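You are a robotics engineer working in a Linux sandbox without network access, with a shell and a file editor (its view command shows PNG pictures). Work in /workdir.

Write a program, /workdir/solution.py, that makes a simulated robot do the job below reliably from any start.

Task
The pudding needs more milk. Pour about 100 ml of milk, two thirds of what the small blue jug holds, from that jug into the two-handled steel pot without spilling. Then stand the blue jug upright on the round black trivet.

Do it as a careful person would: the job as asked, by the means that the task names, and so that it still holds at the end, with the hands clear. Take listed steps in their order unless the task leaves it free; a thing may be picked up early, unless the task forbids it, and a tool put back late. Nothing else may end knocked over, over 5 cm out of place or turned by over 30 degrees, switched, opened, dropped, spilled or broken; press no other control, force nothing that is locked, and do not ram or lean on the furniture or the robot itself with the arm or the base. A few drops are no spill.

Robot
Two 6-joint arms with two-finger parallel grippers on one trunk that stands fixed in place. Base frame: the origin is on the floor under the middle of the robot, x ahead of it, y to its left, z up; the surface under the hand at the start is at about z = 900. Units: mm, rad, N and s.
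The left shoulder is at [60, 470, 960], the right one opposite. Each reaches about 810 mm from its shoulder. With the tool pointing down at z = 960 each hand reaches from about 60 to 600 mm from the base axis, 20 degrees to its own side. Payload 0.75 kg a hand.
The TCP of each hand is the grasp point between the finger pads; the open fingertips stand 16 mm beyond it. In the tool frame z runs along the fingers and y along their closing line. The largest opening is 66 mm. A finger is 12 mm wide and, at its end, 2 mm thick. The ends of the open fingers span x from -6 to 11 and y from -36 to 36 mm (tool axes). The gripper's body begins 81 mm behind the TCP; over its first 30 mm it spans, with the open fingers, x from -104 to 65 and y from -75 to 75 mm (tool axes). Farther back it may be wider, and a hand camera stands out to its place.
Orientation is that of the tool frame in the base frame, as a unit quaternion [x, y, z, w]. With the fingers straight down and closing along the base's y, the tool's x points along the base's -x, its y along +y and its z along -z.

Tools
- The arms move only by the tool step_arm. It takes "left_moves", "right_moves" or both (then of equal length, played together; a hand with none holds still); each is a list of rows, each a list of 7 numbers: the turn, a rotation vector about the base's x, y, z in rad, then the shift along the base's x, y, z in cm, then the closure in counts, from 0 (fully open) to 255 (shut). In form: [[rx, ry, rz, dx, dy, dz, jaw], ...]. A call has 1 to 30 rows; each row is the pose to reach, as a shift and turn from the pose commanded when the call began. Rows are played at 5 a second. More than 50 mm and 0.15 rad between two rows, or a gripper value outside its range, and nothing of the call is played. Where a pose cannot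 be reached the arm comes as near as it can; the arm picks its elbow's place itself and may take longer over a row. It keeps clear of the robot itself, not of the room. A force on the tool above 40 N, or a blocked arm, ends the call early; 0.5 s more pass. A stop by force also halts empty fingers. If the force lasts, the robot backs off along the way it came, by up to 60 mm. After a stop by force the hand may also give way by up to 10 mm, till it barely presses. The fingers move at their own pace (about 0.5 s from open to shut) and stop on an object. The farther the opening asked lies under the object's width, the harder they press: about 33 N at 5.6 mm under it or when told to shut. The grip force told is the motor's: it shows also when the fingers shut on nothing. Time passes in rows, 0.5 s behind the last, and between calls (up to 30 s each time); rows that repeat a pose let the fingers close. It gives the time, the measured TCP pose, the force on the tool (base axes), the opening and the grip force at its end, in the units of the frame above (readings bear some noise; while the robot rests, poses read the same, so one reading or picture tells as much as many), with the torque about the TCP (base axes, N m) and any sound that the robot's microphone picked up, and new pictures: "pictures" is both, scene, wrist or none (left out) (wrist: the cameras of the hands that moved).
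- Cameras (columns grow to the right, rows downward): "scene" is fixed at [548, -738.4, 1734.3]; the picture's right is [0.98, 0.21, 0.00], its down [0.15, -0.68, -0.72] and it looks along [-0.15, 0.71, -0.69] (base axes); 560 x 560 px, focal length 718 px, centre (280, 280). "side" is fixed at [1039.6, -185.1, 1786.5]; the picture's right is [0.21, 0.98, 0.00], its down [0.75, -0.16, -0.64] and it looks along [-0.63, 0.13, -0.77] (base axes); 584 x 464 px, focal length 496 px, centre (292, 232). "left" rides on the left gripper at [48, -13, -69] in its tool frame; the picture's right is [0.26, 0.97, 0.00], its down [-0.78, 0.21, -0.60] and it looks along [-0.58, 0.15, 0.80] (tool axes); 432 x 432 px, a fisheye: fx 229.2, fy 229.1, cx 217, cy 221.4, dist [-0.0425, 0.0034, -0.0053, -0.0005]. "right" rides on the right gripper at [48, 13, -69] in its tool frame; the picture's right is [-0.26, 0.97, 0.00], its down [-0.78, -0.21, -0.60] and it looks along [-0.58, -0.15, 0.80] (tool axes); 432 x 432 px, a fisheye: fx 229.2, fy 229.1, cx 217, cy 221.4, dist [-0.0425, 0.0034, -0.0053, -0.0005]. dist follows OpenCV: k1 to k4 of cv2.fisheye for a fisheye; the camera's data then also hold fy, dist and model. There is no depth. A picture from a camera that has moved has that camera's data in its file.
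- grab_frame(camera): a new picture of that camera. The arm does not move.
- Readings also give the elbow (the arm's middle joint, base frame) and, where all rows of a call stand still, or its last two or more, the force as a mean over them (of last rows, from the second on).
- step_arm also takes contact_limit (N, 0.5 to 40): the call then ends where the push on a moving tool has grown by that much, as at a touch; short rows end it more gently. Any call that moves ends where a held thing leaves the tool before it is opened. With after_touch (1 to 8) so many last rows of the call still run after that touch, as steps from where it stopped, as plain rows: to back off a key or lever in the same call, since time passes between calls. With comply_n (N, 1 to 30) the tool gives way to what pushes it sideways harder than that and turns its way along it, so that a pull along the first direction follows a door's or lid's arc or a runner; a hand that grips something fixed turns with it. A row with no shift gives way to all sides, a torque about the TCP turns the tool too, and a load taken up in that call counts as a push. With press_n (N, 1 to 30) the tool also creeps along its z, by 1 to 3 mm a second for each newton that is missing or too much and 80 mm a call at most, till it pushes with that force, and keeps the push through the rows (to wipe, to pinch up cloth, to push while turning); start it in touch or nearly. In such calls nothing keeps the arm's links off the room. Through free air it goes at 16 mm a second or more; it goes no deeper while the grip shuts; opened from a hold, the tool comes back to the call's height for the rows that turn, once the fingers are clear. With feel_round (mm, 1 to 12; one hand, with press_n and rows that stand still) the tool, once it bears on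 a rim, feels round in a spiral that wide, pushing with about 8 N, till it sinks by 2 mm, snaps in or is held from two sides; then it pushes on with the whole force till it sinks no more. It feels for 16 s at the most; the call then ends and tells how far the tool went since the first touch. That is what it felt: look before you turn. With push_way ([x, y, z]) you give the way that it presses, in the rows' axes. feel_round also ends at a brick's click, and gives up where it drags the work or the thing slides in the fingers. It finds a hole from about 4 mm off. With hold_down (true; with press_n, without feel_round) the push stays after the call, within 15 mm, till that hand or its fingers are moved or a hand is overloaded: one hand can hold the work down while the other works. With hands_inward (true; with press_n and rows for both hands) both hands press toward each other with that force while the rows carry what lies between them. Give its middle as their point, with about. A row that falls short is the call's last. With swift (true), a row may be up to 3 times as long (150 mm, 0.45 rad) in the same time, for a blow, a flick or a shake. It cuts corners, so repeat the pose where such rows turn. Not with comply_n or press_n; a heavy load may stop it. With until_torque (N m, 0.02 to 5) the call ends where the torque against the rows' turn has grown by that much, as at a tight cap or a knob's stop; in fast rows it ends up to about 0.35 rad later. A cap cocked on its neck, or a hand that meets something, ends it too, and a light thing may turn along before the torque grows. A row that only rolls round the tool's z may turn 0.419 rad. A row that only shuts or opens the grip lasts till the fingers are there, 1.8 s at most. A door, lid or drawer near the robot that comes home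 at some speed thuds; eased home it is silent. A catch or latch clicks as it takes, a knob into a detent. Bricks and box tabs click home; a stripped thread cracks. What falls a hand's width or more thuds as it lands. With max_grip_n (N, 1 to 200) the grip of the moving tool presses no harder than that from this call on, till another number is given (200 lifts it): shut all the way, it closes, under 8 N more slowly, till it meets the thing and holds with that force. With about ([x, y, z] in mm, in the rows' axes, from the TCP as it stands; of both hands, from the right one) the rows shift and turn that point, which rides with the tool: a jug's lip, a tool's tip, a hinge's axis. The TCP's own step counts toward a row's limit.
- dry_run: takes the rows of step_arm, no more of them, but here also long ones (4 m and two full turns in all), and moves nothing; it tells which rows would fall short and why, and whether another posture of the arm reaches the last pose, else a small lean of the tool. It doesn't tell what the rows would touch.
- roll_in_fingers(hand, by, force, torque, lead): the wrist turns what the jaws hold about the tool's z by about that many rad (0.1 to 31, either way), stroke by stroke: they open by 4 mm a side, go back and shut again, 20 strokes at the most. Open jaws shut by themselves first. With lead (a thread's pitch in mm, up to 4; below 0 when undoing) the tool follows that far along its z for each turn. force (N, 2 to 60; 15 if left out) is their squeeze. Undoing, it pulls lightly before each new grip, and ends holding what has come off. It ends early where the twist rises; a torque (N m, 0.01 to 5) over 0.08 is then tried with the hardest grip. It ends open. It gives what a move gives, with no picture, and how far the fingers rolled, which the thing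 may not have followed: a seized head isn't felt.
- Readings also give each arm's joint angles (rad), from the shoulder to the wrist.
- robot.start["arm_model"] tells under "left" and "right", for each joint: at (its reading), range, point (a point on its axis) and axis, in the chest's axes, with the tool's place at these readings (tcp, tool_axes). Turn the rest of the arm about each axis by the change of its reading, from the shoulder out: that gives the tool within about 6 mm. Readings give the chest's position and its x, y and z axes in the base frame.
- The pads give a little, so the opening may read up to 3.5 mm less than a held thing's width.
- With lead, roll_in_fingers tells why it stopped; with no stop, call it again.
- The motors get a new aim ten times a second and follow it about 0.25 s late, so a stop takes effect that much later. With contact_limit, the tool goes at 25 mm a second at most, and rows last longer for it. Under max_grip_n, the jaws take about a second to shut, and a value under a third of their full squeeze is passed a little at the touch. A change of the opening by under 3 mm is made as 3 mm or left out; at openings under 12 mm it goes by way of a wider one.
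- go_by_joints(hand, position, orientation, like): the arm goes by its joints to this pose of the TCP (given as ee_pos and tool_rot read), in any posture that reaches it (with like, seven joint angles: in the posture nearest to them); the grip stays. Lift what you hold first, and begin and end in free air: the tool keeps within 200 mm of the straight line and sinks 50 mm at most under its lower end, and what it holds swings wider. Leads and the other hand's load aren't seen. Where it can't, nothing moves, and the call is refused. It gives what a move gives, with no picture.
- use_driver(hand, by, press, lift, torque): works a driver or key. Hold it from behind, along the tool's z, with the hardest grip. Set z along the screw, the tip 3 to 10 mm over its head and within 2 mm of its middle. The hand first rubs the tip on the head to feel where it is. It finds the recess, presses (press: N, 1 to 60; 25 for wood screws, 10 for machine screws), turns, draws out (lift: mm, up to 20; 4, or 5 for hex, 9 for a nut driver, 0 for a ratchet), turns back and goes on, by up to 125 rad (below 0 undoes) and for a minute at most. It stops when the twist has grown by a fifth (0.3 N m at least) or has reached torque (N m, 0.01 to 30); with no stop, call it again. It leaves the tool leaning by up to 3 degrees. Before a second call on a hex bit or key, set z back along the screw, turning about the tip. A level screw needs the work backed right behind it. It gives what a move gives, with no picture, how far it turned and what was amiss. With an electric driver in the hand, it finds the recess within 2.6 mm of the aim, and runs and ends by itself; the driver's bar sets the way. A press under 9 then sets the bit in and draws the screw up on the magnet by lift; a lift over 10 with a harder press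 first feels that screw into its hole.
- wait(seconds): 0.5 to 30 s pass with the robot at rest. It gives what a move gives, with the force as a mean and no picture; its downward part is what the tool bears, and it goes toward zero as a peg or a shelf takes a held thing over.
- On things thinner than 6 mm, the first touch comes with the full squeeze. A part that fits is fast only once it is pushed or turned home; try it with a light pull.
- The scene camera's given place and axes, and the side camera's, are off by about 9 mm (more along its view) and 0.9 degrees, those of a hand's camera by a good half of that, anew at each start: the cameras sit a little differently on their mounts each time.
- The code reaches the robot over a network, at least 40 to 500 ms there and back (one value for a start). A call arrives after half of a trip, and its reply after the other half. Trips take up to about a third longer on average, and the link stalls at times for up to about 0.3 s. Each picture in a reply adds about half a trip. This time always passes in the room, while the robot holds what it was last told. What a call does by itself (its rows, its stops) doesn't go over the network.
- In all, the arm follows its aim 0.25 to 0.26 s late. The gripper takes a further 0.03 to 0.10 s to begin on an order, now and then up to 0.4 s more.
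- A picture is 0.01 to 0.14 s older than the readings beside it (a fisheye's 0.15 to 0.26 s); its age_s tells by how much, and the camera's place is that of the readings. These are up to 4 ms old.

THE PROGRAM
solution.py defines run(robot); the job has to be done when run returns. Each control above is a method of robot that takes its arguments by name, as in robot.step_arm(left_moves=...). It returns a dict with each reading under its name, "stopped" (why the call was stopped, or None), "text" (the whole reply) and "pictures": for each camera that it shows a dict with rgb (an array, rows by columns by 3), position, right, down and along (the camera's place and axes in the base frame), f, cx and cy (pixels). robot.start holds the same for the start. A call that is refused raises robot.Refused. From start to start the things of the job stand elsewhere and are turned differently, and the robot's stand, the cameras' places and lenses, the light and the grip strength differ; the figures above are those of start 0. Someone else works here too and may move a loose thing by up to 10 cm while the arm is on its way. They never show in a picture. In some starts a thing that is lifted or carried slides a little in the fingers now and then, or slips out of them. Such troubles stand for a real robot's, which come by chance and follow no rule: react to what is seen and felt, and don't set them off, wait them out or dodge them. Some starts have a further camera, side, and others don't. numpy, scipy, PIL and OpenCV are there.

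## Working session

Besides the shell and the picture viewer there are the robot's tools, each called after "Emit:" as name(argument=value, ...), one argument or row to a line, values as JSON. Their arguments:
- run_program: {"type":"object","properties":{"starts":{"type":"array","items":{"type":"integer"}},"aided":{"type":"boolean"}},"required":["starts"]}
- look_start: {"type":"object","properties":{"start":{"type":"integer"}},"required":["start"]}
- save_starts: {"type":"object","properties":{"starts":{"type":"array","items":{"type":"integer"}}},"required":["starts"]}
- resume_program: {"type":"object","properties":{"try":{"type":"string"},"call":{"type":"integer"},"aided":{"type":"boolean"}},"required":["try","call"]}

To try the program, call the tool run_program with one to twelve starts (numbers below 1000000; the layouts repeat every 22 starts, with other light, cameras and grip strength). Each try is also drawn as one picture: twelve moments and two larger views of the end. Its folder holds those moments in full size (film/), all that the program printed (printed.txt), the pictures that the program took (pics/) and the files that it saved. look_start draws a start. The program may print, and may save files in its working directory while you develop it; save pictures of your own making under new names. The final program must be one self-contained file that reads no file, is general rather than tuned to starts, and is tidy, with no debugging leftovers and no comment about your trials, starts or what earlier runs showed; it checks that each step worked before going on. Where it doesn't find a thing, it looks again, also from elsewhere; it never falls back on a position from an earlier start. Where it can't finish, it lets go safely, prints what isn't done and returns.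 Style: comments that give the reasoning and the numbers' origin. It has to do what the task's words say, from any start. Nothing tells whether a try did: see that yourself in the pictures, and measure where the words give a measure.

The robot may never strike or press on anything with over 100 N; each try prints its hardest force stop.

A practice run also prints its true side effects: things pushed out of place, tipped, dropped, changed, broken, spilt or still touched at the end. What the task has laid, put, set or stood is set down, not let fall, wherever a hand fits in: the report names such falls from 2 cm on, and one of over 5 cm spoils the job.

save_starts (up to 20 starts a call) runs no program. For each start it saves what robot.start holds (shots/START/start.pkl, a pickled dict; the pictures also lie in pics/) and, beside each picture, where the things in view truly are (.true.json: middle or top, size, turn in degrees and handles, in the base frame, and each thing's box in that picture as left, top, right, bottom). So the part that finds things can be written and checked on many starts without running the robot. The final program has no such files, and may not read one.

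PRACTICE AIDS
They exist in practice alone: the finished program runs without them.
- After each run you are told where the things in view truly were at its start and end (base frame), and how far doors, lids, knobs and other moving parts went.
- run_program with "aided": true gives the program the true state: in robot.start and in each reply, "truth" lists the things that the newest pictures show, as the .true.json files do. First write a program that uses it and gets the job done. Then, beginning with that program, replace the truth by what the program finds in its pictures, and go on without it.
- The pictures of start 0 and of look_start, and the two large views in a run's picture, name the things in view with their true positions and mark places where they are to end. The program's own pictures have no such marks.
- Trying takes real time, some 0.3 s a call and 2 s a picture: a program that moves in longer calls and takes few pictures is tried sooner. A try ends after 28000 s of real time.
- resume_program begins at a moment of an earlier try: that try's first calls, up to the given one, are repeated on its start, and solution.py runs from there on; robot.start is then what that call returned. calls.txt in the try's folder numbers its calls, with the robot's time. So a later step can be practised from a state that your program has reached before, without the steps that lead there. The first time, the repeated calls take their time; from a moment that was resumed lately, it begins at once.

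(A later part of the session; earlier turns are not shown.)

View /workdir/dev/out.png

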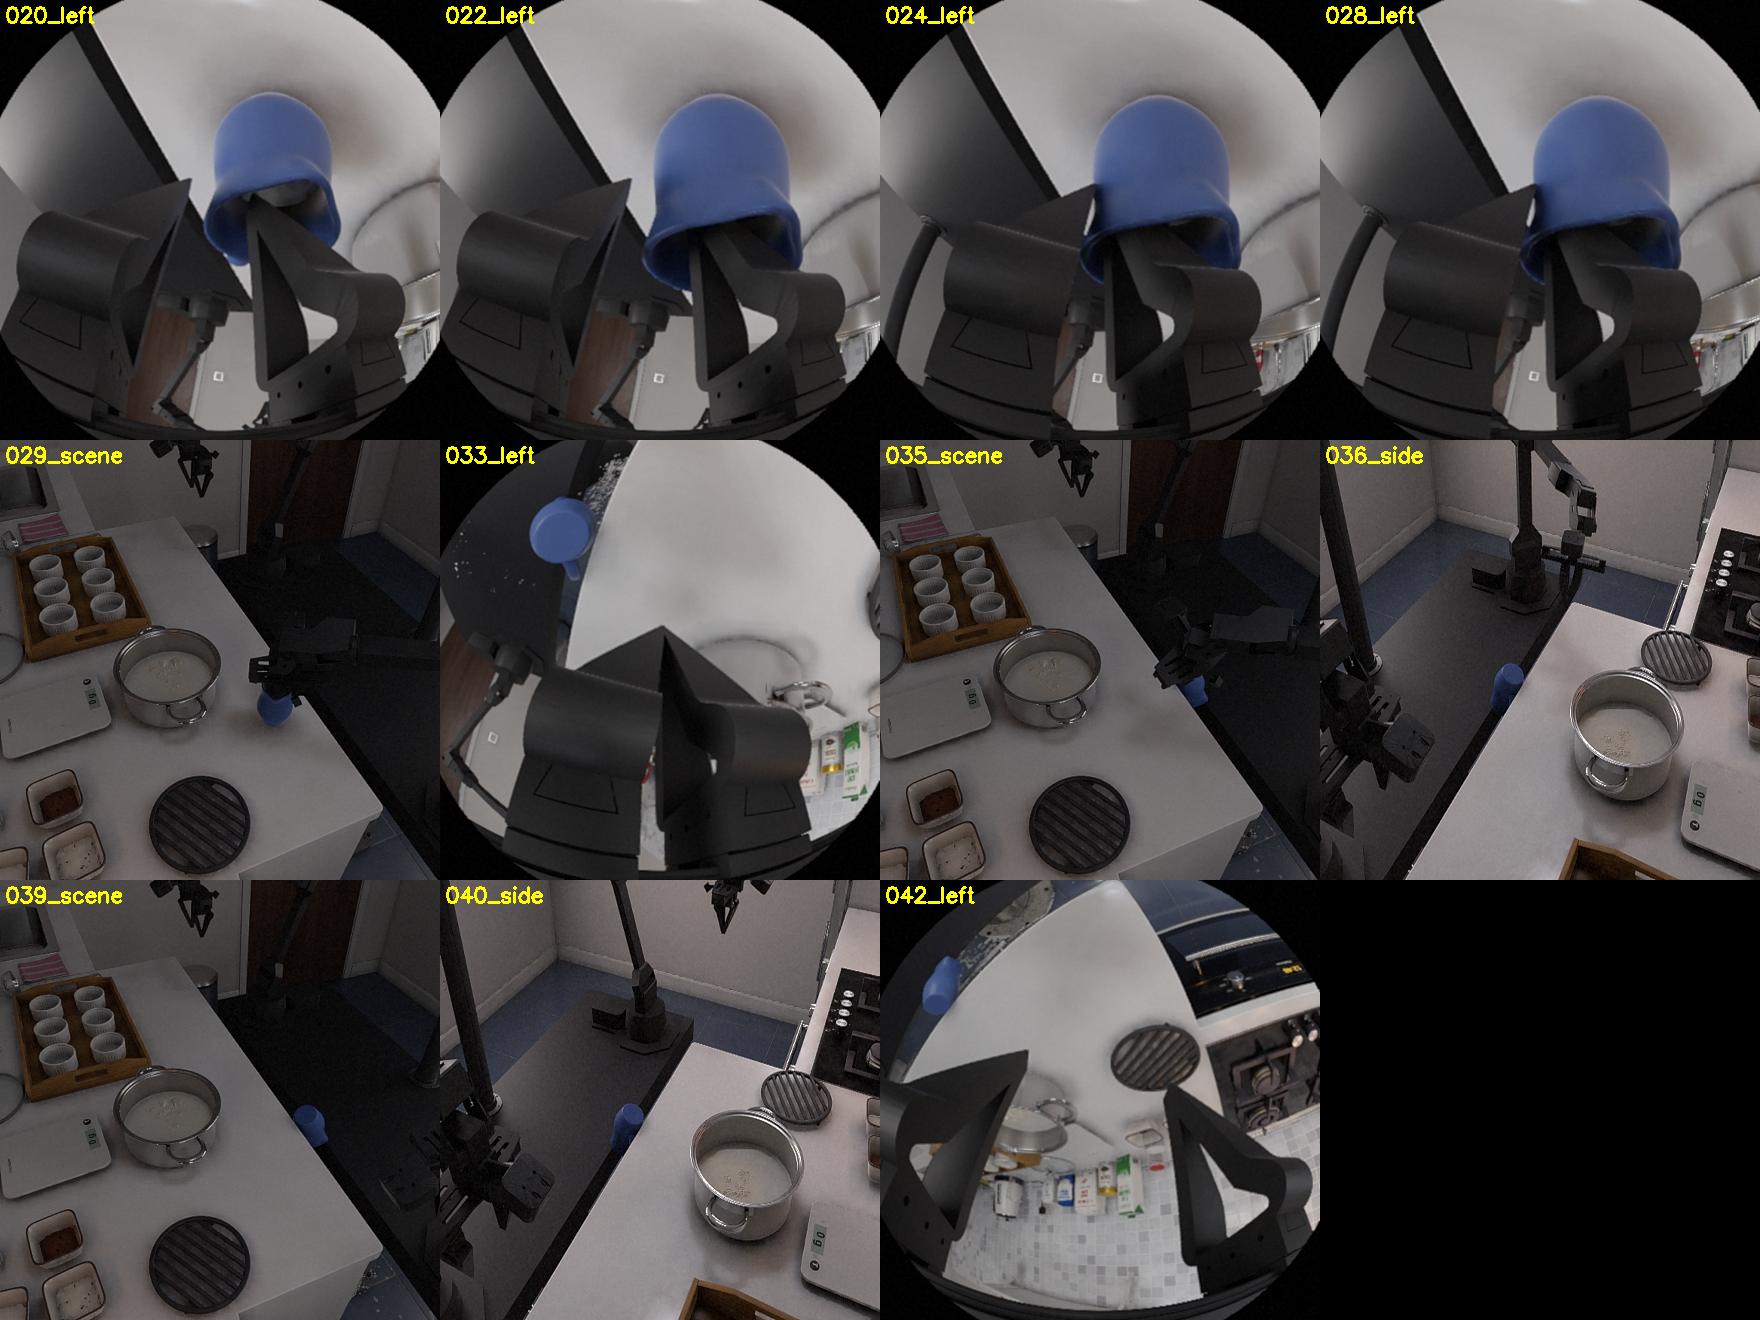

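View /workdir/runs/042_start230/film.png

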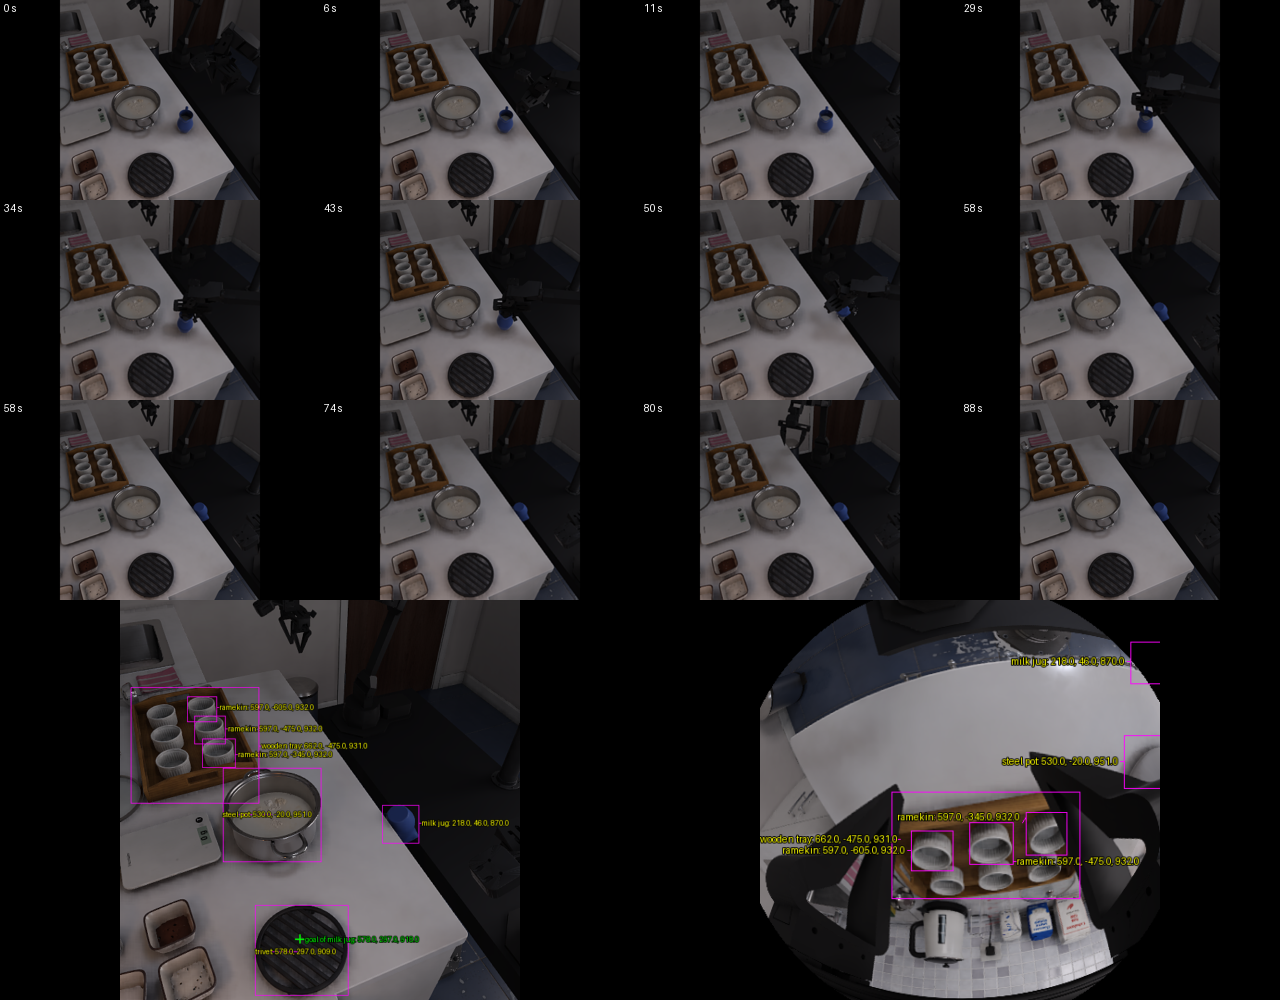

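```bash
cd /workdir; ls; ls runs | tail -15; cat dev/mk.sh; wc -l dev/p*.py; md5sum solution.py dev/final_v5.py
```

```text
dev
pics
runs
shots
solution.py
start0
041_start197
041_start205
041_start211
042_start220
042_start221
042_start222
042_start223
042_start224
042_start225
042_start226
042_start227
042_start228
042_start229
042_start230
042_start233
#!/bin/bash
# mk.sh dev|final
cd /workdir/dev; cat p1_base.py p2_things.py p3_plan.py p4_job.py > sol.py
if [ "$1" = final ]; then cp sol.py ../solution.py; else cat wrap.py $2 > ../solution.py; fi
python -c "import sol" 
   481 dev/p1_base.py
   271 dev/p2_things.py
   198 dev/p3_plan.py
   542 dev/p4_job.py
   425 dev/p4_old.py
   506 dev/p4_v1.py
  2423 total
88b91268452d9dd3a81a342e9497e00d  solution.py
88b91268452d9dd3a81a342e9497e00d  dev/final_v5.py
```

```bash
cd /workdir/dev; cat p3_plan.py
```

```text
# ------------------------------------------------------------------------------------------------ plans
# A state of the jug is x, y and z of its mouth, the heading of its spout, and its tilt toward the spout.
# A hold is a hand's pose in the jug's frame. Merits and costs are mm of room to spare.
Hold = namedtuple('Hold', 'side grasp cost pours')
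Leg = namedtuple('Leg', 'merit hold path keys')
BACK = 85.  # this far back along the fingers their tips are 5 cm over the jug
LIFT = 18.  # how high the jug is carried: clear of the arm's 1 cm of sag, but with little way to fall if it slips
CLEAR, PLENTY, HOPELESS = 22., 20., -60.  # the least distance from the pot; merits that leave no wish, or no hope


def posed(state):
    R = rz(state[..., 3]) @ ry(state[..., 4])
    return frame(R, state[..., :3] - R @ MOUTH)


def state_of(J):
    return np.r_[apply(J, MOUTH), heading(J[:3, 1]) - np.pi / 2, np.arctan2(-J[2, 0], J[2, 2])]


def raised(state, d):
    return state + d * np.eye(5)[2]


def between(keys, n):
    return np.concatenate([np.linspace(a, b, n + 1)[1:] for a, b in zip(keys, keys[1:])])


def standing(places, tilts=(0,)):
    """The jug's states with its foot on these places, at 24 headings each."""
    return np.array([[*(place + rz(yaw) @ ry(angle) @ MOUTH), yaw, angle]
                     for place in places for yaw in rad(np.arange(0, 360, 15)) for angle in tilts]).reshape(-1, 5)


def pinch(side, where, hand, lean):
    """A pinch of the wall, where degrees from the spout, with the tool leaning along the wall to either hand.

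    The pads lie 15 mm under the rim, where the neck is straight enough for them not to creep, and 5 degrees
    outward like the wall below. The lean, toward the camera's side, keeps the wrist within reach. Only a
    pinch abreast of the spout that leans toward it ends up level, and out of the stream, when pouring.
    """
    R = rz(rad(where - 90)) @ rx(rad(5)) @ ry(hand * rad(lean)) @ np.diag([hand, -hand, -1.])
    cost = 3 * (hand == SENSE[side]) + 3 * (abs(where) in (45, 135)) + (lean - 20)  # the camera sees best outside
    return Hold(side, frame(R, 27.3 * level(rad(where)) + 84.5 * UP), cost, where == 90 * hand)


# From 21 degrees of lean on, the inner finger's edge meets the rim, unless it comes to lie in the spout.
HOLDS = [pinch(side, sign * where, hand * sign, lean) for side in SHOULDER for sign in (1, -1)
         for where, hand, lean in [*itertools.product(range(45, 136, 15), (1, -1), [20]), (60, 1, 26)]]


def ease_at(holds, states):
    """For each hold and state of the standing jug: the room for coming, gripping and lifting."""
    M = posed(states) @ np.array([hold.grasp for hold in holds])[:, None]
    M = np.array([M, backed(M, BACK), shifted(M, LIFT * UP)])
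    left = np.array([[hold.side == 'left'] for hold in holds])
    return np.minimum(np.where(left, ease(M, 'left'), ease(M, 'right')).min(0), PLENTY)


class Goal:
    """Where a leg is to end. A kind of goal lists its ways to end as their keys, their room and their costs."""

    def __init__(self):
        self.known = {}

    def ends(self, hold):
        """The best few ways to end with this hold."""
        name = hold.side, hold.pours, hold.grasp.tobytes()
        if name not in self.known:
            ways = [(min(room, PLENTY), cost, keys) for keys, room, cost in self.ways(hold) if room > HOPELESS]
            self.known[name] = sorted(ways, key=lambda way: way[1] - way[0])[:10]
        return self.known[name]


class Standing(Goal):
    """Standing the jug in one of these states."""

    def __init__(self, states, costs=0.):
        super().__init__()
        self.states, self.costs = states, costs + np.zeros(len(states))

    def ways(self, hold):
        M = posed(self.states) @ hold.grasp
        room = ease(np.array([M, backed(M, 45), shifted(M, LIFT * UP)]), hold.side).min(0)
        return zip(np.stack([raised(self.states, LIFT), self.states], 1), room, self.costs)


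class Pouring(Goal):
    """Tilting the jug over the pot, from well before the first drop up to the last tilt."""

    def __init__(self, pot, first, last):
        super().__init__()
        self.pot, self.first = pot, first
        self.tilts = np.r_[first - rad(14), np.linspace(first - rad(4), last, 4)]

    def state(self, hold, yaw, offset, angle):
        """The lip offset from the pot's middle toward the shoulder, and as low as the rim lets jug and hand go."""
        R = rz(yaw) @ ry(angle)
        lowest = ((np.r_[JUG.hull, apply(hold.grasp, HAND_HULL)] - LIP) @ R[2]).min()
        offset = offset + 280 * max(self.first - rad(4) - angle, 0)  # 5 mm a degree nearer while nothing can run yet
        lip = self.pot + offset * unit((SHOULDER[hold.side] - self.pot) * FLAT) + (CLEAR + 4 - lowest) * UP
        return np.r_[lip + R @ (MOUTH - LIP), yaw, angle]

    def ways(self, hold):
        """The spout points back at the shoulder, some 25 degrees off that line so that the wrist stays bent."""
        home = (SHOULDER[hold.side] - self.pot) * FLAT
        for off, offset, near in itertools.product((15, 25, 35), (15, 30, 45), (420, 470)) if hold.pours else ():
            yaw = heading(home) + SENSE[hold.side] * rad(off)
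            entry = self.pot + max(norm(home) - near, 120) * unit(home) + (MOUTH[2] + CLEAR + 10) * UP
            keys = np.array([np.r_[entry, yaw, rad(12)], *(self.state(hold, yaw, offset, t) for t in self.tilts)])
            yield keys, ease(posed(keys) @ hold.grasp, hold.side).min(), 0.3 * (offset - 15) + 0.1 * abs(off - 25)


class Planner:
    """Chooses hand, hold and route so that the arm stays at ease and everything clears the pot."""

    def __init__(self, pot, ears, trivet, bare):
        self.pot, self.ears, self.trivet = pot, [pot + s * EAR_AT * level(ears) for s in (1, -1)], trivet
        bare = bare[(self.clearance(bare) > 75) & (norm((bare - trivet) * FLAT, axis=1) > TRIVET_R + 75)]
        left, right = (norm((bare - S) * FLAT, axis=1) for S in SHOULDER.values())
        # Places to change the grip at: the best for both arms alike, and those that favour either.
        picks = {np.maximum(left + bias, right - bias).argmin() for bias in (-70, -35, 0, 35, 70) if len(bare)}
        stops = standing(bare[sorted(picks)])
        self.stops = stops[self.clearance(apply(posed(stops), JUG.hull)).min(1) > CLEAR]

    def clearance(self, X):
        """How far points are from the pot, taken as three upright cylinders."""
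        parts = [(self.pot, RIM_OUT), *((ear, EAR_R) for ear in self.ears)]
        return np.maximum(np.min([norm((X - c) * FLAT, axis=-1) - r for c, r in parts], 0), X[..., 2] - RIM_Z)

    def floor(self, states):
        """The least height of the carried jug's mouth; it has risen over the trivet 2 cm before the foot gets there."""
        near = np.clip((TRIVET_R + 80 - norm((states[..., :3] - self.trivet) * FLAT, axis=-1)) / 30, 0, 1)
        return COUNTER + near * (TRIVET_Z - COUNTER) + LIFT + MOUTH[2]

    def distance(self, hold, J):
        """How near jug and hand come to the pot in these poses of the jug."""
        return self.clearance(np.concatenate([apply(J, JUG.hull), apply(J @ hold.grasp, HAND_HULL)], -2)).min()

    def route(self, hold, start, end):
        """The best way from start to the keys of end: turning either way round, bowed toward the shoulder or not.

        The jug stays low and upright for as much of the way as pot and reach allow.
        """
        short, share, legs = wrap(end[0, 3] - start[3]), np.linspace(0, 1, 33), []
        low, high, share = (start, end[0], share) if start[2] < end[0, 2] else (end[0], start, 1 - share)
        for spun, bow, climb in itertools.product((short, short - np.sign(short) * 2 * np.pi), (0, 60, 120),
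                                                  ((0.85, 1), (0.5, 1), (0, 1), (0, 0.5))):
            keys = end + (start[3] + spun - end[0, 3]) * np.eye(5)[3]
            middle = (start + keys[0]) / 2
            middle[:3] += bow * unit((SHOULDER[hold.side] - middle[:3]) * FLAT)
            middle[0] = max(middle[0], min(start[0], end[0, 0]))  # not out over the counter's edge
            path = np.r_[[start], between([start, middle, keys[0]], 16)]
            path[:, 2] = np.maximum(np.interp(share, climb, [low[2], high[2]]), self.floor(path))
            path[:, 4] = np.interp(share, climb, [low[4], high[4]])
            J = posed(np.r_[path, between(keys, 4)])
            M = J @ hold.grasp
            if abs(np.diff(inverse(M, hold.side), axis=0)).max() < 0.6:  # else a roll joint would pass its end
                room = ease(M, hold.side)
                # A tight spot at the start is the same for all routes; only what is tighter still counts.
                room = room[room < room[:2].min() - 2].min(initial=min(room[len(path):].min(), PLENTY))
                cost = 0.02 * bow + 0.5 * abs(spun) + 6 * (1.85 - sum(climb))
                legs.append(Leg(room - cost - 5 * max(CLEAR - self.distance(hold, J), 0), hold, path, keys))
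        return max(legs, key=lambda leg: leg.merit, default=Leg(-np.inf, hold, None, None))

    def direct(self, holds, start, goal, held=False):
        """The best single leg. The room at its two ends bounds its merit, so only few routes need to be tried."""
        options = []
        for hold, here in zip(holds, [PLENTY] if held else ease_at(holds, start[None])[:, 0]):
            if here > HOPELESS:
                extra = hold.cost + PLENTY - here
                options += [(room, cost + extra, hold, keys) for room, cost, keys in goal.ends(hold)]
        best = Leg(-np.inf, None, None, None)
        for room, cost, hold, keys in sorted(options, key=lambda option: option[1] - option[0])[:30]:
            if room - cost > best.merit + 2:
                leg = self.route(hold, start, keys)
                best = max(best, leg._replace(merit=min(room, leg.merit) - cost), key=lambda leg: leg.merit)
        return best

    def plan(self, holds, start, goal, held, changes):
        """The next leg, and whether it ends at the goal rather than at a place to change the grip.

        What the legs lack of PLENTY adds up, and each change of grip has to be worth its while. A hop between
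        two stops is judged by its ends alone, which flatters it; it is doubted more with each change made so far.
        """
        best = self.direct(holds, start, goal, held)
        if best.merit >= 0 or not len(self.stops):
            return best, True
        change, final, merit = PLENTY + 18, True, best.merit
        onward = np.array([self.direct(HOLDS, stop, goal).merit for stop in self.stops])
        at_stop = ease_at(HOLDS, self.stops) - [[hold.cost] for hold in HOLDS]
        hops = np.minimum(at_stop[:, :, None], at_stop[:, None]).max(0) - 20 * (1 + changes)
        onward = np.maximum(onward, (hops + onward).max(1) - change) - change  # or by way of a second stop
        for stop, rest in sorted(zip(self.stops, onward), key=lambda pair: -pair[1]):
            if PLENTY + rest > merit + 2:
                leg = self.direct(holds, start, Standing(stop[None]), held)
                if leg.merit + rest > merit:
                    best, final, merit = leg, False, leg.merit + rest
        return best, final
```

```bash
cd /workdir/dev; cat p4_job.py
```

```text
# ---------------------------------------------------------------------------------------------- the job
WANTED, STATED, SLACK = 100., 150., 15.  # ml: to be poured, in the jug as the task says, and "about"
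# From the jug's shape: the ml under each level, and the tilt at which it runs over with so many ml in it.
LEVELS = [10, 20, 30, 40, 50, 60, 70], [2, 28, 60, 96, 130, 160, 185]
BRIM = [20, 50, 100, 150, 190], rad([79.7, 72.7, 63.5, 54, 44])
PARK = {side: frame(np.diag([-1., 1, -1]), [300, S[1], 1160]) for side, S in SHOULDER.items()}  # beside the work
TRUSTY = 0.7  # the right mount finds over 0.8 of the fingers' outline, a wrong one about half
SHALLOW = 91.  # pads higher than this on the wall sit on the flared rim, where the jug creeps
ON_TRIVET = 52.  # this far off the trivet's middle, the jug's foot is still 1 cm inside its edge
LEANING = rad(4)  # twice the error of a lean that a fixed camera sees, and half the slope of a tipped trivet


class Hand(Arm):
    """An arm with its camera, and with what it has learnt about its own errors."""

    def __init__(self, robot, side):
        super().__init__(robot, side)
        # The camera's place on the hand, the pictures that it was found from, and how well it fits them.
        self.mount, self.open_pictures, self.trust = nominal_mount(side), [robot.start['pictures'][side]], 0.
        self.askew, self.offset = np.eye(3), np.zeros(3)
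        self.unlucky = []  # where it was when something went wrong; the next look is taken from elsewhere
        # While it rests to watch: the straight edges of all its pictures, and how far off it saw the jug last.
        self.lines, self.drift = [], np.eye(4)

    def look(self):
        picture = self.robot.grab_frame(camera=self.side)['pictures'][self.side]
        if self.opening > 64 and self.trust < 0.9:
            mount, share = find_mount([*self.open_pictures, picture], self.side)
            if share >= self.trust:  # a picture in which the fingers glare only makes it worse
                self.mount, self.open_pictures, self.trust = mount, [*self.open_pictures, picture], share
        view = View(picture, self.mount)
        # The lens is dark from 60 degrees off its axis, and the finger rail fills the picture's foot.
        y, x = (np.indices(view.free.shape) - view.c[::-1, None, None]) / view.f[0]
        view = view.without(finger_mask(view, self.opening) | (np.hypot(x, y) > 1) | (y > 0.63))
        return view.at(self.pose @ self.mount)

    def righted(self, M, R):
        """A pose that this hand's camera gives, turned about the TCP: its place is read well, its bearing is not."""
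        return pivoted(M, R, self.pose[:3, 3])

    def look_level(self):
        view = self.look()
        return view.at(self.righted(view.pose, plumb(straight_edges(view))))

    def face(self, target, distance, elevation, high):
        """Brings the camera to where it shows target high rad above the picture's middle, clear of the fingers."""
        poses, merits = [], []
        for aside, up in itertools.product(rad([0, 15, -15, 30, -30, 50, -50]), (UP, -UP)):
            along = -np.cos(elevation) * level(self.toward(target) + aside) - np.sin(elevation) * UP
            right = unit(np.cross(along, up))
            camera = frame(np.array([right, np.cross(along, right), along]).T @ rx(-high), target - distance * along)
            poses.append(camera @ inv(self.mount))
            headroom = apply(poses[-1], OPEN_HULL)[:, 2].min() - ALOFT
            failures = sum(gap(poses[-1], M) < 50 for M in self.unlucky)
            merits.append(min(ease(poses[-1], self.side), PLENTY + headroom, PLENTY) - 15 * abs(aside) - 20 * failures)
        self.jaw, self.lines, self.drift = OPEN, [], np.eye(4)
        self.swing(poses[np.argmax(merits)])

    def park(self):
        if gap(self.pose, PARK[self.side]) > 40:
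            self.swing(PARK[self.side])

    def learn(self, read, R):
        """Notes that a jug which is read so is truly turned as R. Play and sag turn with the arm's plane."""
        Z = rz(self.toward(read[:3, 3]))
        self.askew = Z.T @ read[:3, :3] @ R.T @ Z

    def as_read(self, J):
        Z = rz(self.toward(J[:3, 3]))
        return shifted(pivoted(J, Z @ self.askew @ Z.T, apply(J, MOUTH)), self.offset)

    def as_true(self, J):
        Z = rz(self.toward(J[:3, 3]))
        return shifted(pivoted(J, Z @ self.askew.T @ Z.T, apply(J, MOUTH)), -self.offset)


class Job:
    def __init__(self, robot):
        self.robot, self.hands = robot, {side: Hand(robot, side) for side in SHOULDER}
        self.aims = {camera: None for camera in ('scene', 'side') if camera in robot.start['pictures']}
        self.jug = self.pot = self.ears = self.trivet = None
        self.bare, self.scouted = np.zeros((0, 3)), False  # free places on the counter; whether a hand has looked
        self.counter_ends = []  # the y of the counter's left end, as often as a fixed camera has shown it
        self.hand = self.hold = None  # the hand that is at the jug, and its hold once it has shut
        self.changes = 0  # planned changes of grip on the way to the present goal
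        self.way_back = None  # while the jug is over the pot: how it leaves
        self.full, self.left = None, STATED  # ml in the jug at first, and now
        self.gauged = False  # whether a hand has looked into the jug since it was found or last poured from
        self.misread = 0.  # by how much the tilt was overrated in an earlier pour
        self.axis, self.tips = UP, []  # the standing jug's axis, and the headings toward which the trivet has tipped
        self.troubled = False  # whether a hitch has yet to be recovered from

    # ---- seeing

    def fixed_view(self, camera):
        return View(self.robot.grab_frame(camera=camera)['pictures'][camera], self.aims[camera])

    def views(self):
        """The fixed cameras; these again with the free hands out of their way; then those hands' own cameras."""
        yield from map(self.fixed_view, self.aims)
        free = [hand for hand in self.hands.values() if hand is not self.hand]
        for hand in free:
            hand.park()
        yield from map(self.fixed_view, self.aims)
        for hand in free:
            for x, y in (450, 250), (500, 100), (400, 0):
                hand.face(np.array([x, -SENSE[hand.side] * y, COUNTER]), 400, rad(55), rad(22))
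                yield hand.look_level()
            hand.park()

    def search(self, find, name):
        for view in self.views():
            found = find(view)
            if found is not None:
                return found
        raise Stuck(f'no camera shows {name}')

    def off_trivet(self, J):
        return np.inf if self.trivet is None else norm((J[:3, 3] - self.trivet) * FLAT)

    def upright(self, hand, J):
        """The true pose of a standing jug that a hand reads as J."""
        J = hand.righted(J, turn(np.cross(J[:3, 2], self.axis)))
        return shifted(J, ((TRIVET_Z if self.off_trivet(J) < TRIVET_R else COUNTER) - J[2, 3]) * UP)

    @staticmethod
    def standing_jug(view):
        J, share = find_jug(view, COUNTER)
        return J if share > 0.6 and tilt(J) < 0.25 else None

    def sight(self, hand, view, guess=None):
        """Finds the standing jug in a hand's view, first near the guess. Notes its true pose, gives the one read."""
        J, share = (None, 0) if guess is None else refind_jug(view, [guess], 30)
        if share < 0.7:
            J = self.standing_jug(view)
            J, share = (J, 0) if J is None else fit_jug(view, J)
        if share < 0.6 or tilt(J) > 0.25:
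            self.jug = None
            raise Hitch('the jug is not standing where it was')
        self.jug = self.upright(hand, J)
        return J

    def gauge(self, expected):
        """A look into the standing jug, just steep enough to see its far wall down to the milk: the ml, or None."""
        hand = self.hands[nearest(self.jug[:3, 3])]
        self.make_way(hand)
        depth = MOUTH[2] - np.interp(expected, *LEVELS[::-1])
        hand.face(apply(self.jug, MOUTH), 190, np.arctan((depth + 18) / 58), rad(18))
        view = hand.look()
        height = milk_level(view, self.sight(hand, view))
        return None if height is None else np.interp(height, *LEVELS)

    def check_milk(self):
        """Sees how much is in the jug. A glint may pass for the milk's edge, so a surprise has to show twice."""
        seen = self.gauge(self.left)
        if seen is None or abs(seen - self.left) > 12:
            first, seen = seen, self.gauge(self.left - 25)
            if seen is None or first is not None and abs(seen - first) > 10:
                seen = self.left
        if self.full is None:  # a level that belies the task's "two thirds" by over a sixth is the likelier error
            self.full = self.left = seen if abs(seen - STATED) < 25 else STATED
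        elif self.left < self.full:
            self.misread += (np.interp(self.left, *BRIM) - np.interp(seen, *BRIM)) / 2  # half: it may not recur
            self.left = seen
        self.gauged = True

    def survey(self):
        """Brings the places of pot and trivet up to date. Tells whether the trivet was seen.

        A fixed camera is aimed a degree or two wrong, some cm at its distance. The hands know better where
        the jug is, so the camera's aim is first set right by the jug.
        """
        pot = trivet = None
        for camera in self.aims:
            view = self.fixed_view(camera)
            J, share = refind_jug(view, [self.jug], 70)
            if share > 0.6:
                seen, known = (unit(apply(M, MIDDLE) - view.eye) for M in (J, self.jug))
                self.aims[camera] = pivoted(view.pose, turn(np.cross(seen, known)), view.eye)
            if self.aims[camera] is not None:
                view = view.at(self.aims[camera])
                bare = find_bare(view, self.jug) if self.hold is None else ()
                if len(bare):
                    self.counter_ends.append(bare[:, 1].max() + MARGIN)
                    # From the robot's side the counter's front may pass for its top, but not behind the jug.
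                    self.bare = np.r_[self.bare, bare[np.maximum(bare[:, 0], view.eye[0]) > self.jug[0, 3]]]
                view = view.without(JUG.mask(view.within(self.jug), inside=True))
                pot = find_pot(view, self.pot) if pot is None else pot
                trivet = find_trivet(view, self.trivet) if trivet is None else trivet
            if self.hold is not None and pot is not None and trivet is not None:
                break
        self.pot, self.trivet = self.pot if pot is None else pot, self.trivet if trivet is None else trivet
        return trivet is not None

    def scout(self):
        """A hand looks at the pot's handles and at the counter before it, which the fixed cameras may not see."""
        hand = self.hands[nearest(self.pot)]
        self.make_way(hand)
        hand.face(self.pot * FLAT + [-150, 30 * SENSE[hand.side], COUNTER], 390, rad(52), rad(24))
        view = hand.look_level()
        self.pot = find_pot(view, self.pot, least=0.4)
        if self.pot is None:
            raise Hitch('the pot is not where it was')
        self.ears, self.bare = find_ears(view, self.pot), np.r_[self.bare, find_bare(view, self.jug)]
        self.scouted = True

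    def look_round(self):
        """Finds whatever is not known, at first or after a surprise."""
        if self.jug is None:
            self.jug, self.gauged = self.search(self.standing_jug, 'the jug standing'), False
        if self.hold is None and not self.gauged:
            self.check_milk()
        self.survey()
        if self.pot is None:
            self.pot = self.search(find_pot, 'the pot')
        if self.trivet is None:
            self.trivet = self.search(find_trivet, 'the trivet')
        if self.hold is None and not self.scouted:
            self.scout()

    # ---- handling

    def other(self, hand):
        return next(other for other in self.hands.values() if other is not hand)

    def make_way(self, hand):
        self.other(hand).park()

    def held(self):
        """The pose of the held jug as its arm reads it."""
        return self.hand.pose @ inv(self.hold.grasp)

    def pick(self, hold):
        """Comes down over the jug's wall in steps, each aimed by a new picture, then shuts and lifts."""
        hand, planned = self.hands[hold.side], self.jug
        self.make_way(hand)
        hand.jaw = OPEN
        hand.swing(backed(planned @ hold.grasp, BACK))
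        J = self.sight(hand, hand.look(), planned)
        if hand.trust < TRUSTY:
            self.search(lambda view: hand.trust >= TRUSTY or None, f'the {hand.side} fingers plainly')
            return
        if gap(self.jug, planned) > 30 or norm(rotvec(self.jug, planned)) > 0.3:
            return  # it has been moved, so another hold may be better
        self.hand, hand.jaw = hand, AJAR
        for back in (45, 20, 0):  # the tips are 12 mm over the rim, 12 mm under it, and home
            true = self.upright(hand, J)  # noted before the last step, in which a finger might nudge it
            hand.learn(J, true[:3, :3])
            hand.offset = apply(J, MOUTH) - apply(true, MOUTH)
            hand.trace([backed(J @ hold.grasp, back)], step=6)
            hand.settle(1.5)
            aimed, (J, share) = J, fit_jug(hand.look(), J, twist=KNOWN)
            if share < 0.45 or gap(J @ hold.grasp, aimed @ hold.grasp) > 12:
                raise Hitch('the jug shifted under the fingers')
        hand.grip(SHUT)
        if not 2 < hand.opening < 12:
            raise Hitch('the fingers did not shut on the wall')
        self.hold, self.axis = hold._replace(grasp=inv(J) @ hand.pose, cost=0), UP
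        self.check_hold()
        self.carry([raised(state_of(true), LIFT)], step=5)
        hand.settle(3.)
        self.check_hold()

    def check_hold(self):
        """Sees how the jug lies in the fingers by now."""
        hand, J = self.hand, self.held()
        view = hand.look()
        fit, share = fit_jug(view, J, twist=KNOWN)
        if share < 0.7:  # it may have swung between the pads, or sunk
            swung = [J @ pivoted(np.eye(4), ry(angle), MOUTH) for angle in (0, -0.25, 0.25)]
            guesses = [shifted(M, -depth * UP) for M in swung for depth in (0, 15)]
            fit, share = max((fit, share), refind_jug(view, guesses, 20, KNOWN), key=lambda f: f[1])
        grasp = inv(fit) @ hand.pose
        if share > 0.45 and abs(norm(grasp[:2, 3]) - 28) < 8 and grasp[2, 3] < 114:  # the wall is between the tips
            if grasp[2, 3] > SHALLOW and not self.slid:
                print('The jug has slid in the fingers and needs a new grip.')
            self.hold = self.hold._replace(grasp=grasp)
        elif hand.opening < 2:
            self.hold = None
            raise Hitch('the jug has slipped out of the fingers')
        self.jug = hand.as_true(self.held())

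    @property
    def slid(self):
        return self.hold is not None and self.hold.grasp[2, 3] > SHALLOW

    def carry(self, states, **pace):
        self.hand.trace([self.hand.as_read(J) @ self.hold.grasp for J in posed(np.array(states))], **pace)
        self.jug = self.hand.as_true(self.held())

    def set_down(self, state):
        self.carry([raised(state, 14)], step=6)
        self.hand.settle(2.)
        self.hand.touch_down(50)
        self.let_go()

    def let_go(self):
        """Opens, draws the fingers off the wall without brushing it, and sees that the jug stands."""
        hand, grasp, J = self.hand, self.hold.grasp, self.held()
        self.hold = None
        hand.grip(AJAR)
        J, share = fit_jug(hand.look(), J, twist=KNOWN)
        if share > 0.5:
            hand.trace([backed(frame(hand.pose[:3, :3], (J @ grasp)[:3, 3]), 12)], step=5)
        self.withdraw()
        self.sight(hand, hand.look(), J)

    def withdraw(self):
        """Draws the empty hand back along its fingers, which sweeps nothing, till the tips are 3 cm over a jug."""
        hand = self.hand
        base = TRIVET_Z if self.off_trivet(hand.pose) < TRIVET_R else COUNTER
        hand.trace([backed(hand.pose, max(base + MOUTH[2] + 50 - hand.pose[2, 3], 1))], step=8)
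        self.hand = None

    def planner(self):
        return Planner(self.pot, self.ears, self.trivet, self.bare)

    def bring(self, goal):
        """Takes one step toward the goal: picks the jug up, or carries it. Gives the leg once it is at the goal."""
        held = self.hold is not None
        if self.slid and self.put_down_here():
            return None
        leg, final = self.planner().plan([self.hold] if held else HOLDS, state_of(self.jug), goal, held, self.changes)
        if leg.merit < 2 * HOPELESS:
            if held:
                self.put_down_here()
            self.scouted = False
            raise Hitch('the arms cannot reach far enough')
        if not held:
            self.pick(leg.hold)
            return None
        way = np.cumsum(norm(np.diff(leg.path[:, :3], axis=0), axis=1))
        looks = np.linspace(0, way[-1], int(way[-1] / 90) + 2)[1:-1]  # at least every 9 cm
        planned = np.array([self.pot, self.trivet])
        for part in np.split(leg.path, np.unique(np.searchsorted(way, looks)) + 1):
            self.carry(part, step=7, twist=0.05)
            self.check_hold()
            if self.slid and self.put_down_here():
                return None
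            self.survey()
            if norm([self.pot, self.trivet] - planned, axis=1).max() > 30:
                return None  # one of them has been moved
        self.changes = 0 if final else self.changes + 1
        if not final:
            self.set_down(leg.keys[-1])
        return leg if final else None

    def put_down_here(self):
        """Stands the jug on what is under it, just inside or outside the trivet's edge. Not if the pot is too near."""
        off, state = self.off_trivet(self.jug), state_of(self.jug)
        base, safe = (TRIVET_Z, min(off, TRIVET_R - 25)) if off < TRIVET_R else (COUNTER, max(off, TRIVET_R + 42))
        place = self.jug[:3, 3] + (safe - off) * level(heading(self.jug[:3, 3] - self.trivet))
        state = np.r_[place[:2], base + MOUTH[2], state[3], 0]
        if self.planner().distance(self.hold, posed(state)) < CLEAR / 2:
            return False
        self.set_down(state)
        return True

    # ---- pouring

    def watch(self, watcher):
        """The jug's true tilt, as the idle hand sees it from the side. The holding arm learns from it."""
        hand, view = self.hand, watcher.look()
        J = refind_jug(view, [self.jug, watcher.drift @ self.jug], 45)[0]
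        # The shaded mouth has no outline against the dark hand, and its near rim must not pass for one.
        mouth = apply(J, rings([34, 34], [96, 103]))
        hidden = finger_mask(view.within(J @ self.hold.grasp), hand.opening) | view.covered(mouth)
        J, share = fit_jug(view.without(hidden), J)
        if share < 0.55:
            raise Hitch('the idle hand cannot make out the jug')
        pot = self.pot + apply(J, LIP) - apply(self.jug, LIP) + rings([RIM_OUT + 10] * 2, [5, COUNTER - RIM_Z])
        for X in apply(J @ self.hold.grasp, OPEN_HULL), apply(J, JUG.hull), pot:  # their edges are not square
            hidden |= view.covered(X)
        watcher.lines.append(straight_edges(view.without(hidden)))
        R = plumb(np.concatenate(watcher.lines))
        hand.learn(self.held(), R @ J[:3, :3])
        self.jug = hand.as_true(self.held())
        watcher.drift = J @ inv(self.jug)
        view = view.without(JUG.mask(view.within(J), inside=True))
        pot = find_pot(view.at(watcher.righted(view.pose, R)), self.pot, least=0.4)
        if pot is not None and norm(pot - self.pot) > 50:  # from so low, its distance is judged only to 3 cm
            self.pot = pot
            raise Hitch('the pot is not where it was')
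        return state_of(self.jug)[4]

    def pour(self):
        """Tilts the jug, 4 degrees a second, to where only the rest stays in it. Repeating this does no harm."""
        if self.slid:
            self.hold = self.hold._replace(pours=False)  # so the plan will have it stood down and gripped anew
        goal = Pouring(self.pot, np.interp(self.left, *BRIM), np.interp(self.full - WANTED, *BRIM) + self.misread)
        leg = self.bring(goal)
        if leg is None or self.slid:
            return
        hand, watcher, keys = self.hand, self.other(self.hand), leg.keys
        self.way_back = keys[:3], hand.askew
        self.carry(between(keys[:2], 4), step=9, twist=0.04)
        self.survey()
        if norm(self.pot - goal.pot) > 30:
            raise Hitch('the pot is not where it was')
        watcher.face(self.pot + 70 * UP + 15 * level(hand.toward(self.pot)), 290, rad(30), rad(22))
        angle, self.gauged = self.watch(watcher), False
        for state in [*keys[2:-1], *(keys[-1] - rad(short) * np.eye(5)[4] for short in (2.5, 0, 0, 0))]:
            if angle < state[4] - rad(0.5):
                self.carry([state], step=6, twist=0.015)
                angle = self.watch(watcher)
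        self.robot.wait(seconds=5)
        self.left = np.interp(self.misread - max(angle, self.watch(watcher)), -BRIM[1], BRIM[0])
        self.leave_pot()

    def leave_pot(self):
        """Tips the jug back over the pot, lets the last drop fall there, and takes it out from over the rim."""
        (entry, ready, brim), askew = self.way_back
        angle = state_of(self.hand.as_true(self.held()))[4]
        if angle > brim[4]:
            self.carry([brim], step=6, twist=0.04)
            self.robot.wait(seconds=1.5)
        self.make_way(self.hand)
        self.hand.askew = askew
        self.carry([ready, entry] if angle > ready[4] else [entry], step=9, twist=0.05)
        self.way_back = None
        self.check_hold()

    def on_trivet(self):
        """The goal of standing the jug on the trivet: upright and in its middle, as far as reach and balance allow.

        For reach the jug may go 3 cm toward the shoulder, and lean that way: each degree brings the wrist 4.5 mm
        nearer. It would topple from 30 degrees; from 12 it sinks upright against the opened fingers.
        Where the trivet overhangs the counter's end, one of its four feet, up to 35 degrees from straight left, may
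        be in the air, and a load on that half tips it. 16 mm to the right, the jug is 13 mm off that half, more than
        the error in placing. That is worth a change of grip, and nearly any effort once the trivet has tipped.
        """
        overhangs = self.trivet[1] + TRIVET_FEET > np.median(self.counter_ends or [-np.inf])
        weak, weight = (self.tips[-1], 100) if self.tips else (np.pi / 2, 35 * overhangs)
        home = unit((SHOULDER[nearest(self.trivet)] - self.trivet) * FLAT)
        places = [a * home - b * level(weak) for a in (0, 10, 20, 30) for b in ((0, 16) if weight else (0,))]
        states = standing(self.trivet + places, rad([0, 3, 6, 9, 12]))
        # The foot's middle, and that of jug and handle, from the trivet's.
        ends = (apply(posed(states), [[0, 0, 0], [-18, 0, 0]]) - self.trivet) * FLAT
        off, outward = norm(ends, axis=-1).max(1), (ends[:, 0] @ level(weak + rad([-35, 35])).T).max(1)
        costs = 0.5 * off + 3 * np.degrees(states[:, 4]) + weight * np.clip(1 + outward / 13, 0, 1)
        return Standing(states[off < 40], (costs - costs.min())[off < 40])

    def stand(self):
        trivet, leg = self.trivet, self.bring(self.on_trivet())
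        if leg is None:
            return
        if not self.survey():
            view = self.hand.look_level()
            self.trivet = find_trivet(view.without(JUG.mask(view.within(self.jug), inside=True)), trivet)
        if self.trivet is not None and norm(self.trivet - trivet) < 20:
            self.set_down(leg.keys[-1] + np.r_[self.trivet - trivet, 0, 0])

    def check_upright(self):
        """With the hands out of the way, sees whether the trivet has tipped. The least lean that is seen counts."""
        for hand in self.hands.values():
            hand.park()
        fits = [refind_jug(self.fixed_view(camera), [self.jug], 40) for camera in self.aims]
        J = min((J for J, share in fits if share > 0.6), key=tilt, default=self.jug)
        if tilt(J) > LEANING:
            self.axis = J[:3, 2]
            self.tips.append(heading(self.axis))
            raise (Hitch if len(self.tips) < 3 else Stuck)('the jug leans on the trivet')

    # ---- the whole

    @property
    def poured(self):
        return 0. if self.full is None else self.full - self.left

    @property
    def placed(self):
        stands = self.hold is None and self.jug is not None and self.axis[2] > np.cos(LEANING)
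        return stands and self.off_trivet(self.jug) < ON_TRIVET

    def work(self):
        """Looks, and does the next thing that is due. Tells whether all is done."""
        self.look_round()
        if self.poured < WANTED - SLACK:
            self.pour()
        elif not self.placed:
            self.stand()
        else:
            self.check_upright()
            return True
        return False

    def leave_off(self):
        """Stands the jug down if it is still held, else parks the hands. Tells whether they are parked."""
        if self.hold is None:
            for hand in self.hands.values():
                hand.park()
            return True
        if not self.put_down_here():
            stops = self.planner().stops
            if not len(stops):
                raise Stuck('there is no place to stand the jug')
            leg = self.bring(Standing(stops))
            if leg is not None:
                self.set_down(leg.keys[-1])
        return False

    def recover(self):
        """Gets back to a state that can be planned from."""
        for hand in self.hands.values():
            hand.unlucky.append(hand.pose)
        if self.hold is not None and self.way_back is not None:
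            self.leave_pot()
        elif self.hold is not None:
            self.check_hold()
        elif self.hand is not None:
            self.way_back = self.jug = None
            if 1 < self.hand.opening < 20:
                self.hand.grip(AJAR)
            self.withdraw()
        self.troubled = False

    def persist(self, step, hitches):
        """Repeats a step till it is done, through so many hitches at the most."""
        for _ in range(50):
            try:
                if self.troubled:
                    self.recover()
                if step():
                    return
            except Hitch as hitch:
                print(f'Hitch: {hitch}.')
                self.troubled, hitches = True, hitches - 1
                if hitches < 0:
                    break
        raise Stuck('trying again does not help')


def run(robot):
    job = Job(robot)
    for step, hitches in (job.work, 10), (job.leave_off, 5):
        try:
            job.persist(step, hitches)
        except Stuck as reason:
            print(f'Giving up: {reason}.')
    amount_right = abs(job.poured - WANTED) <= SLACK
    print(f"{'Done' if amount_right else 'Not done'}: about {job.poured:.0f} of {WANTED:.0f} ml are poured.")
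    print('Done: the jug stands' if job.placed else 'Not done: the jug does not stand', 'upright on the trivet.')
```

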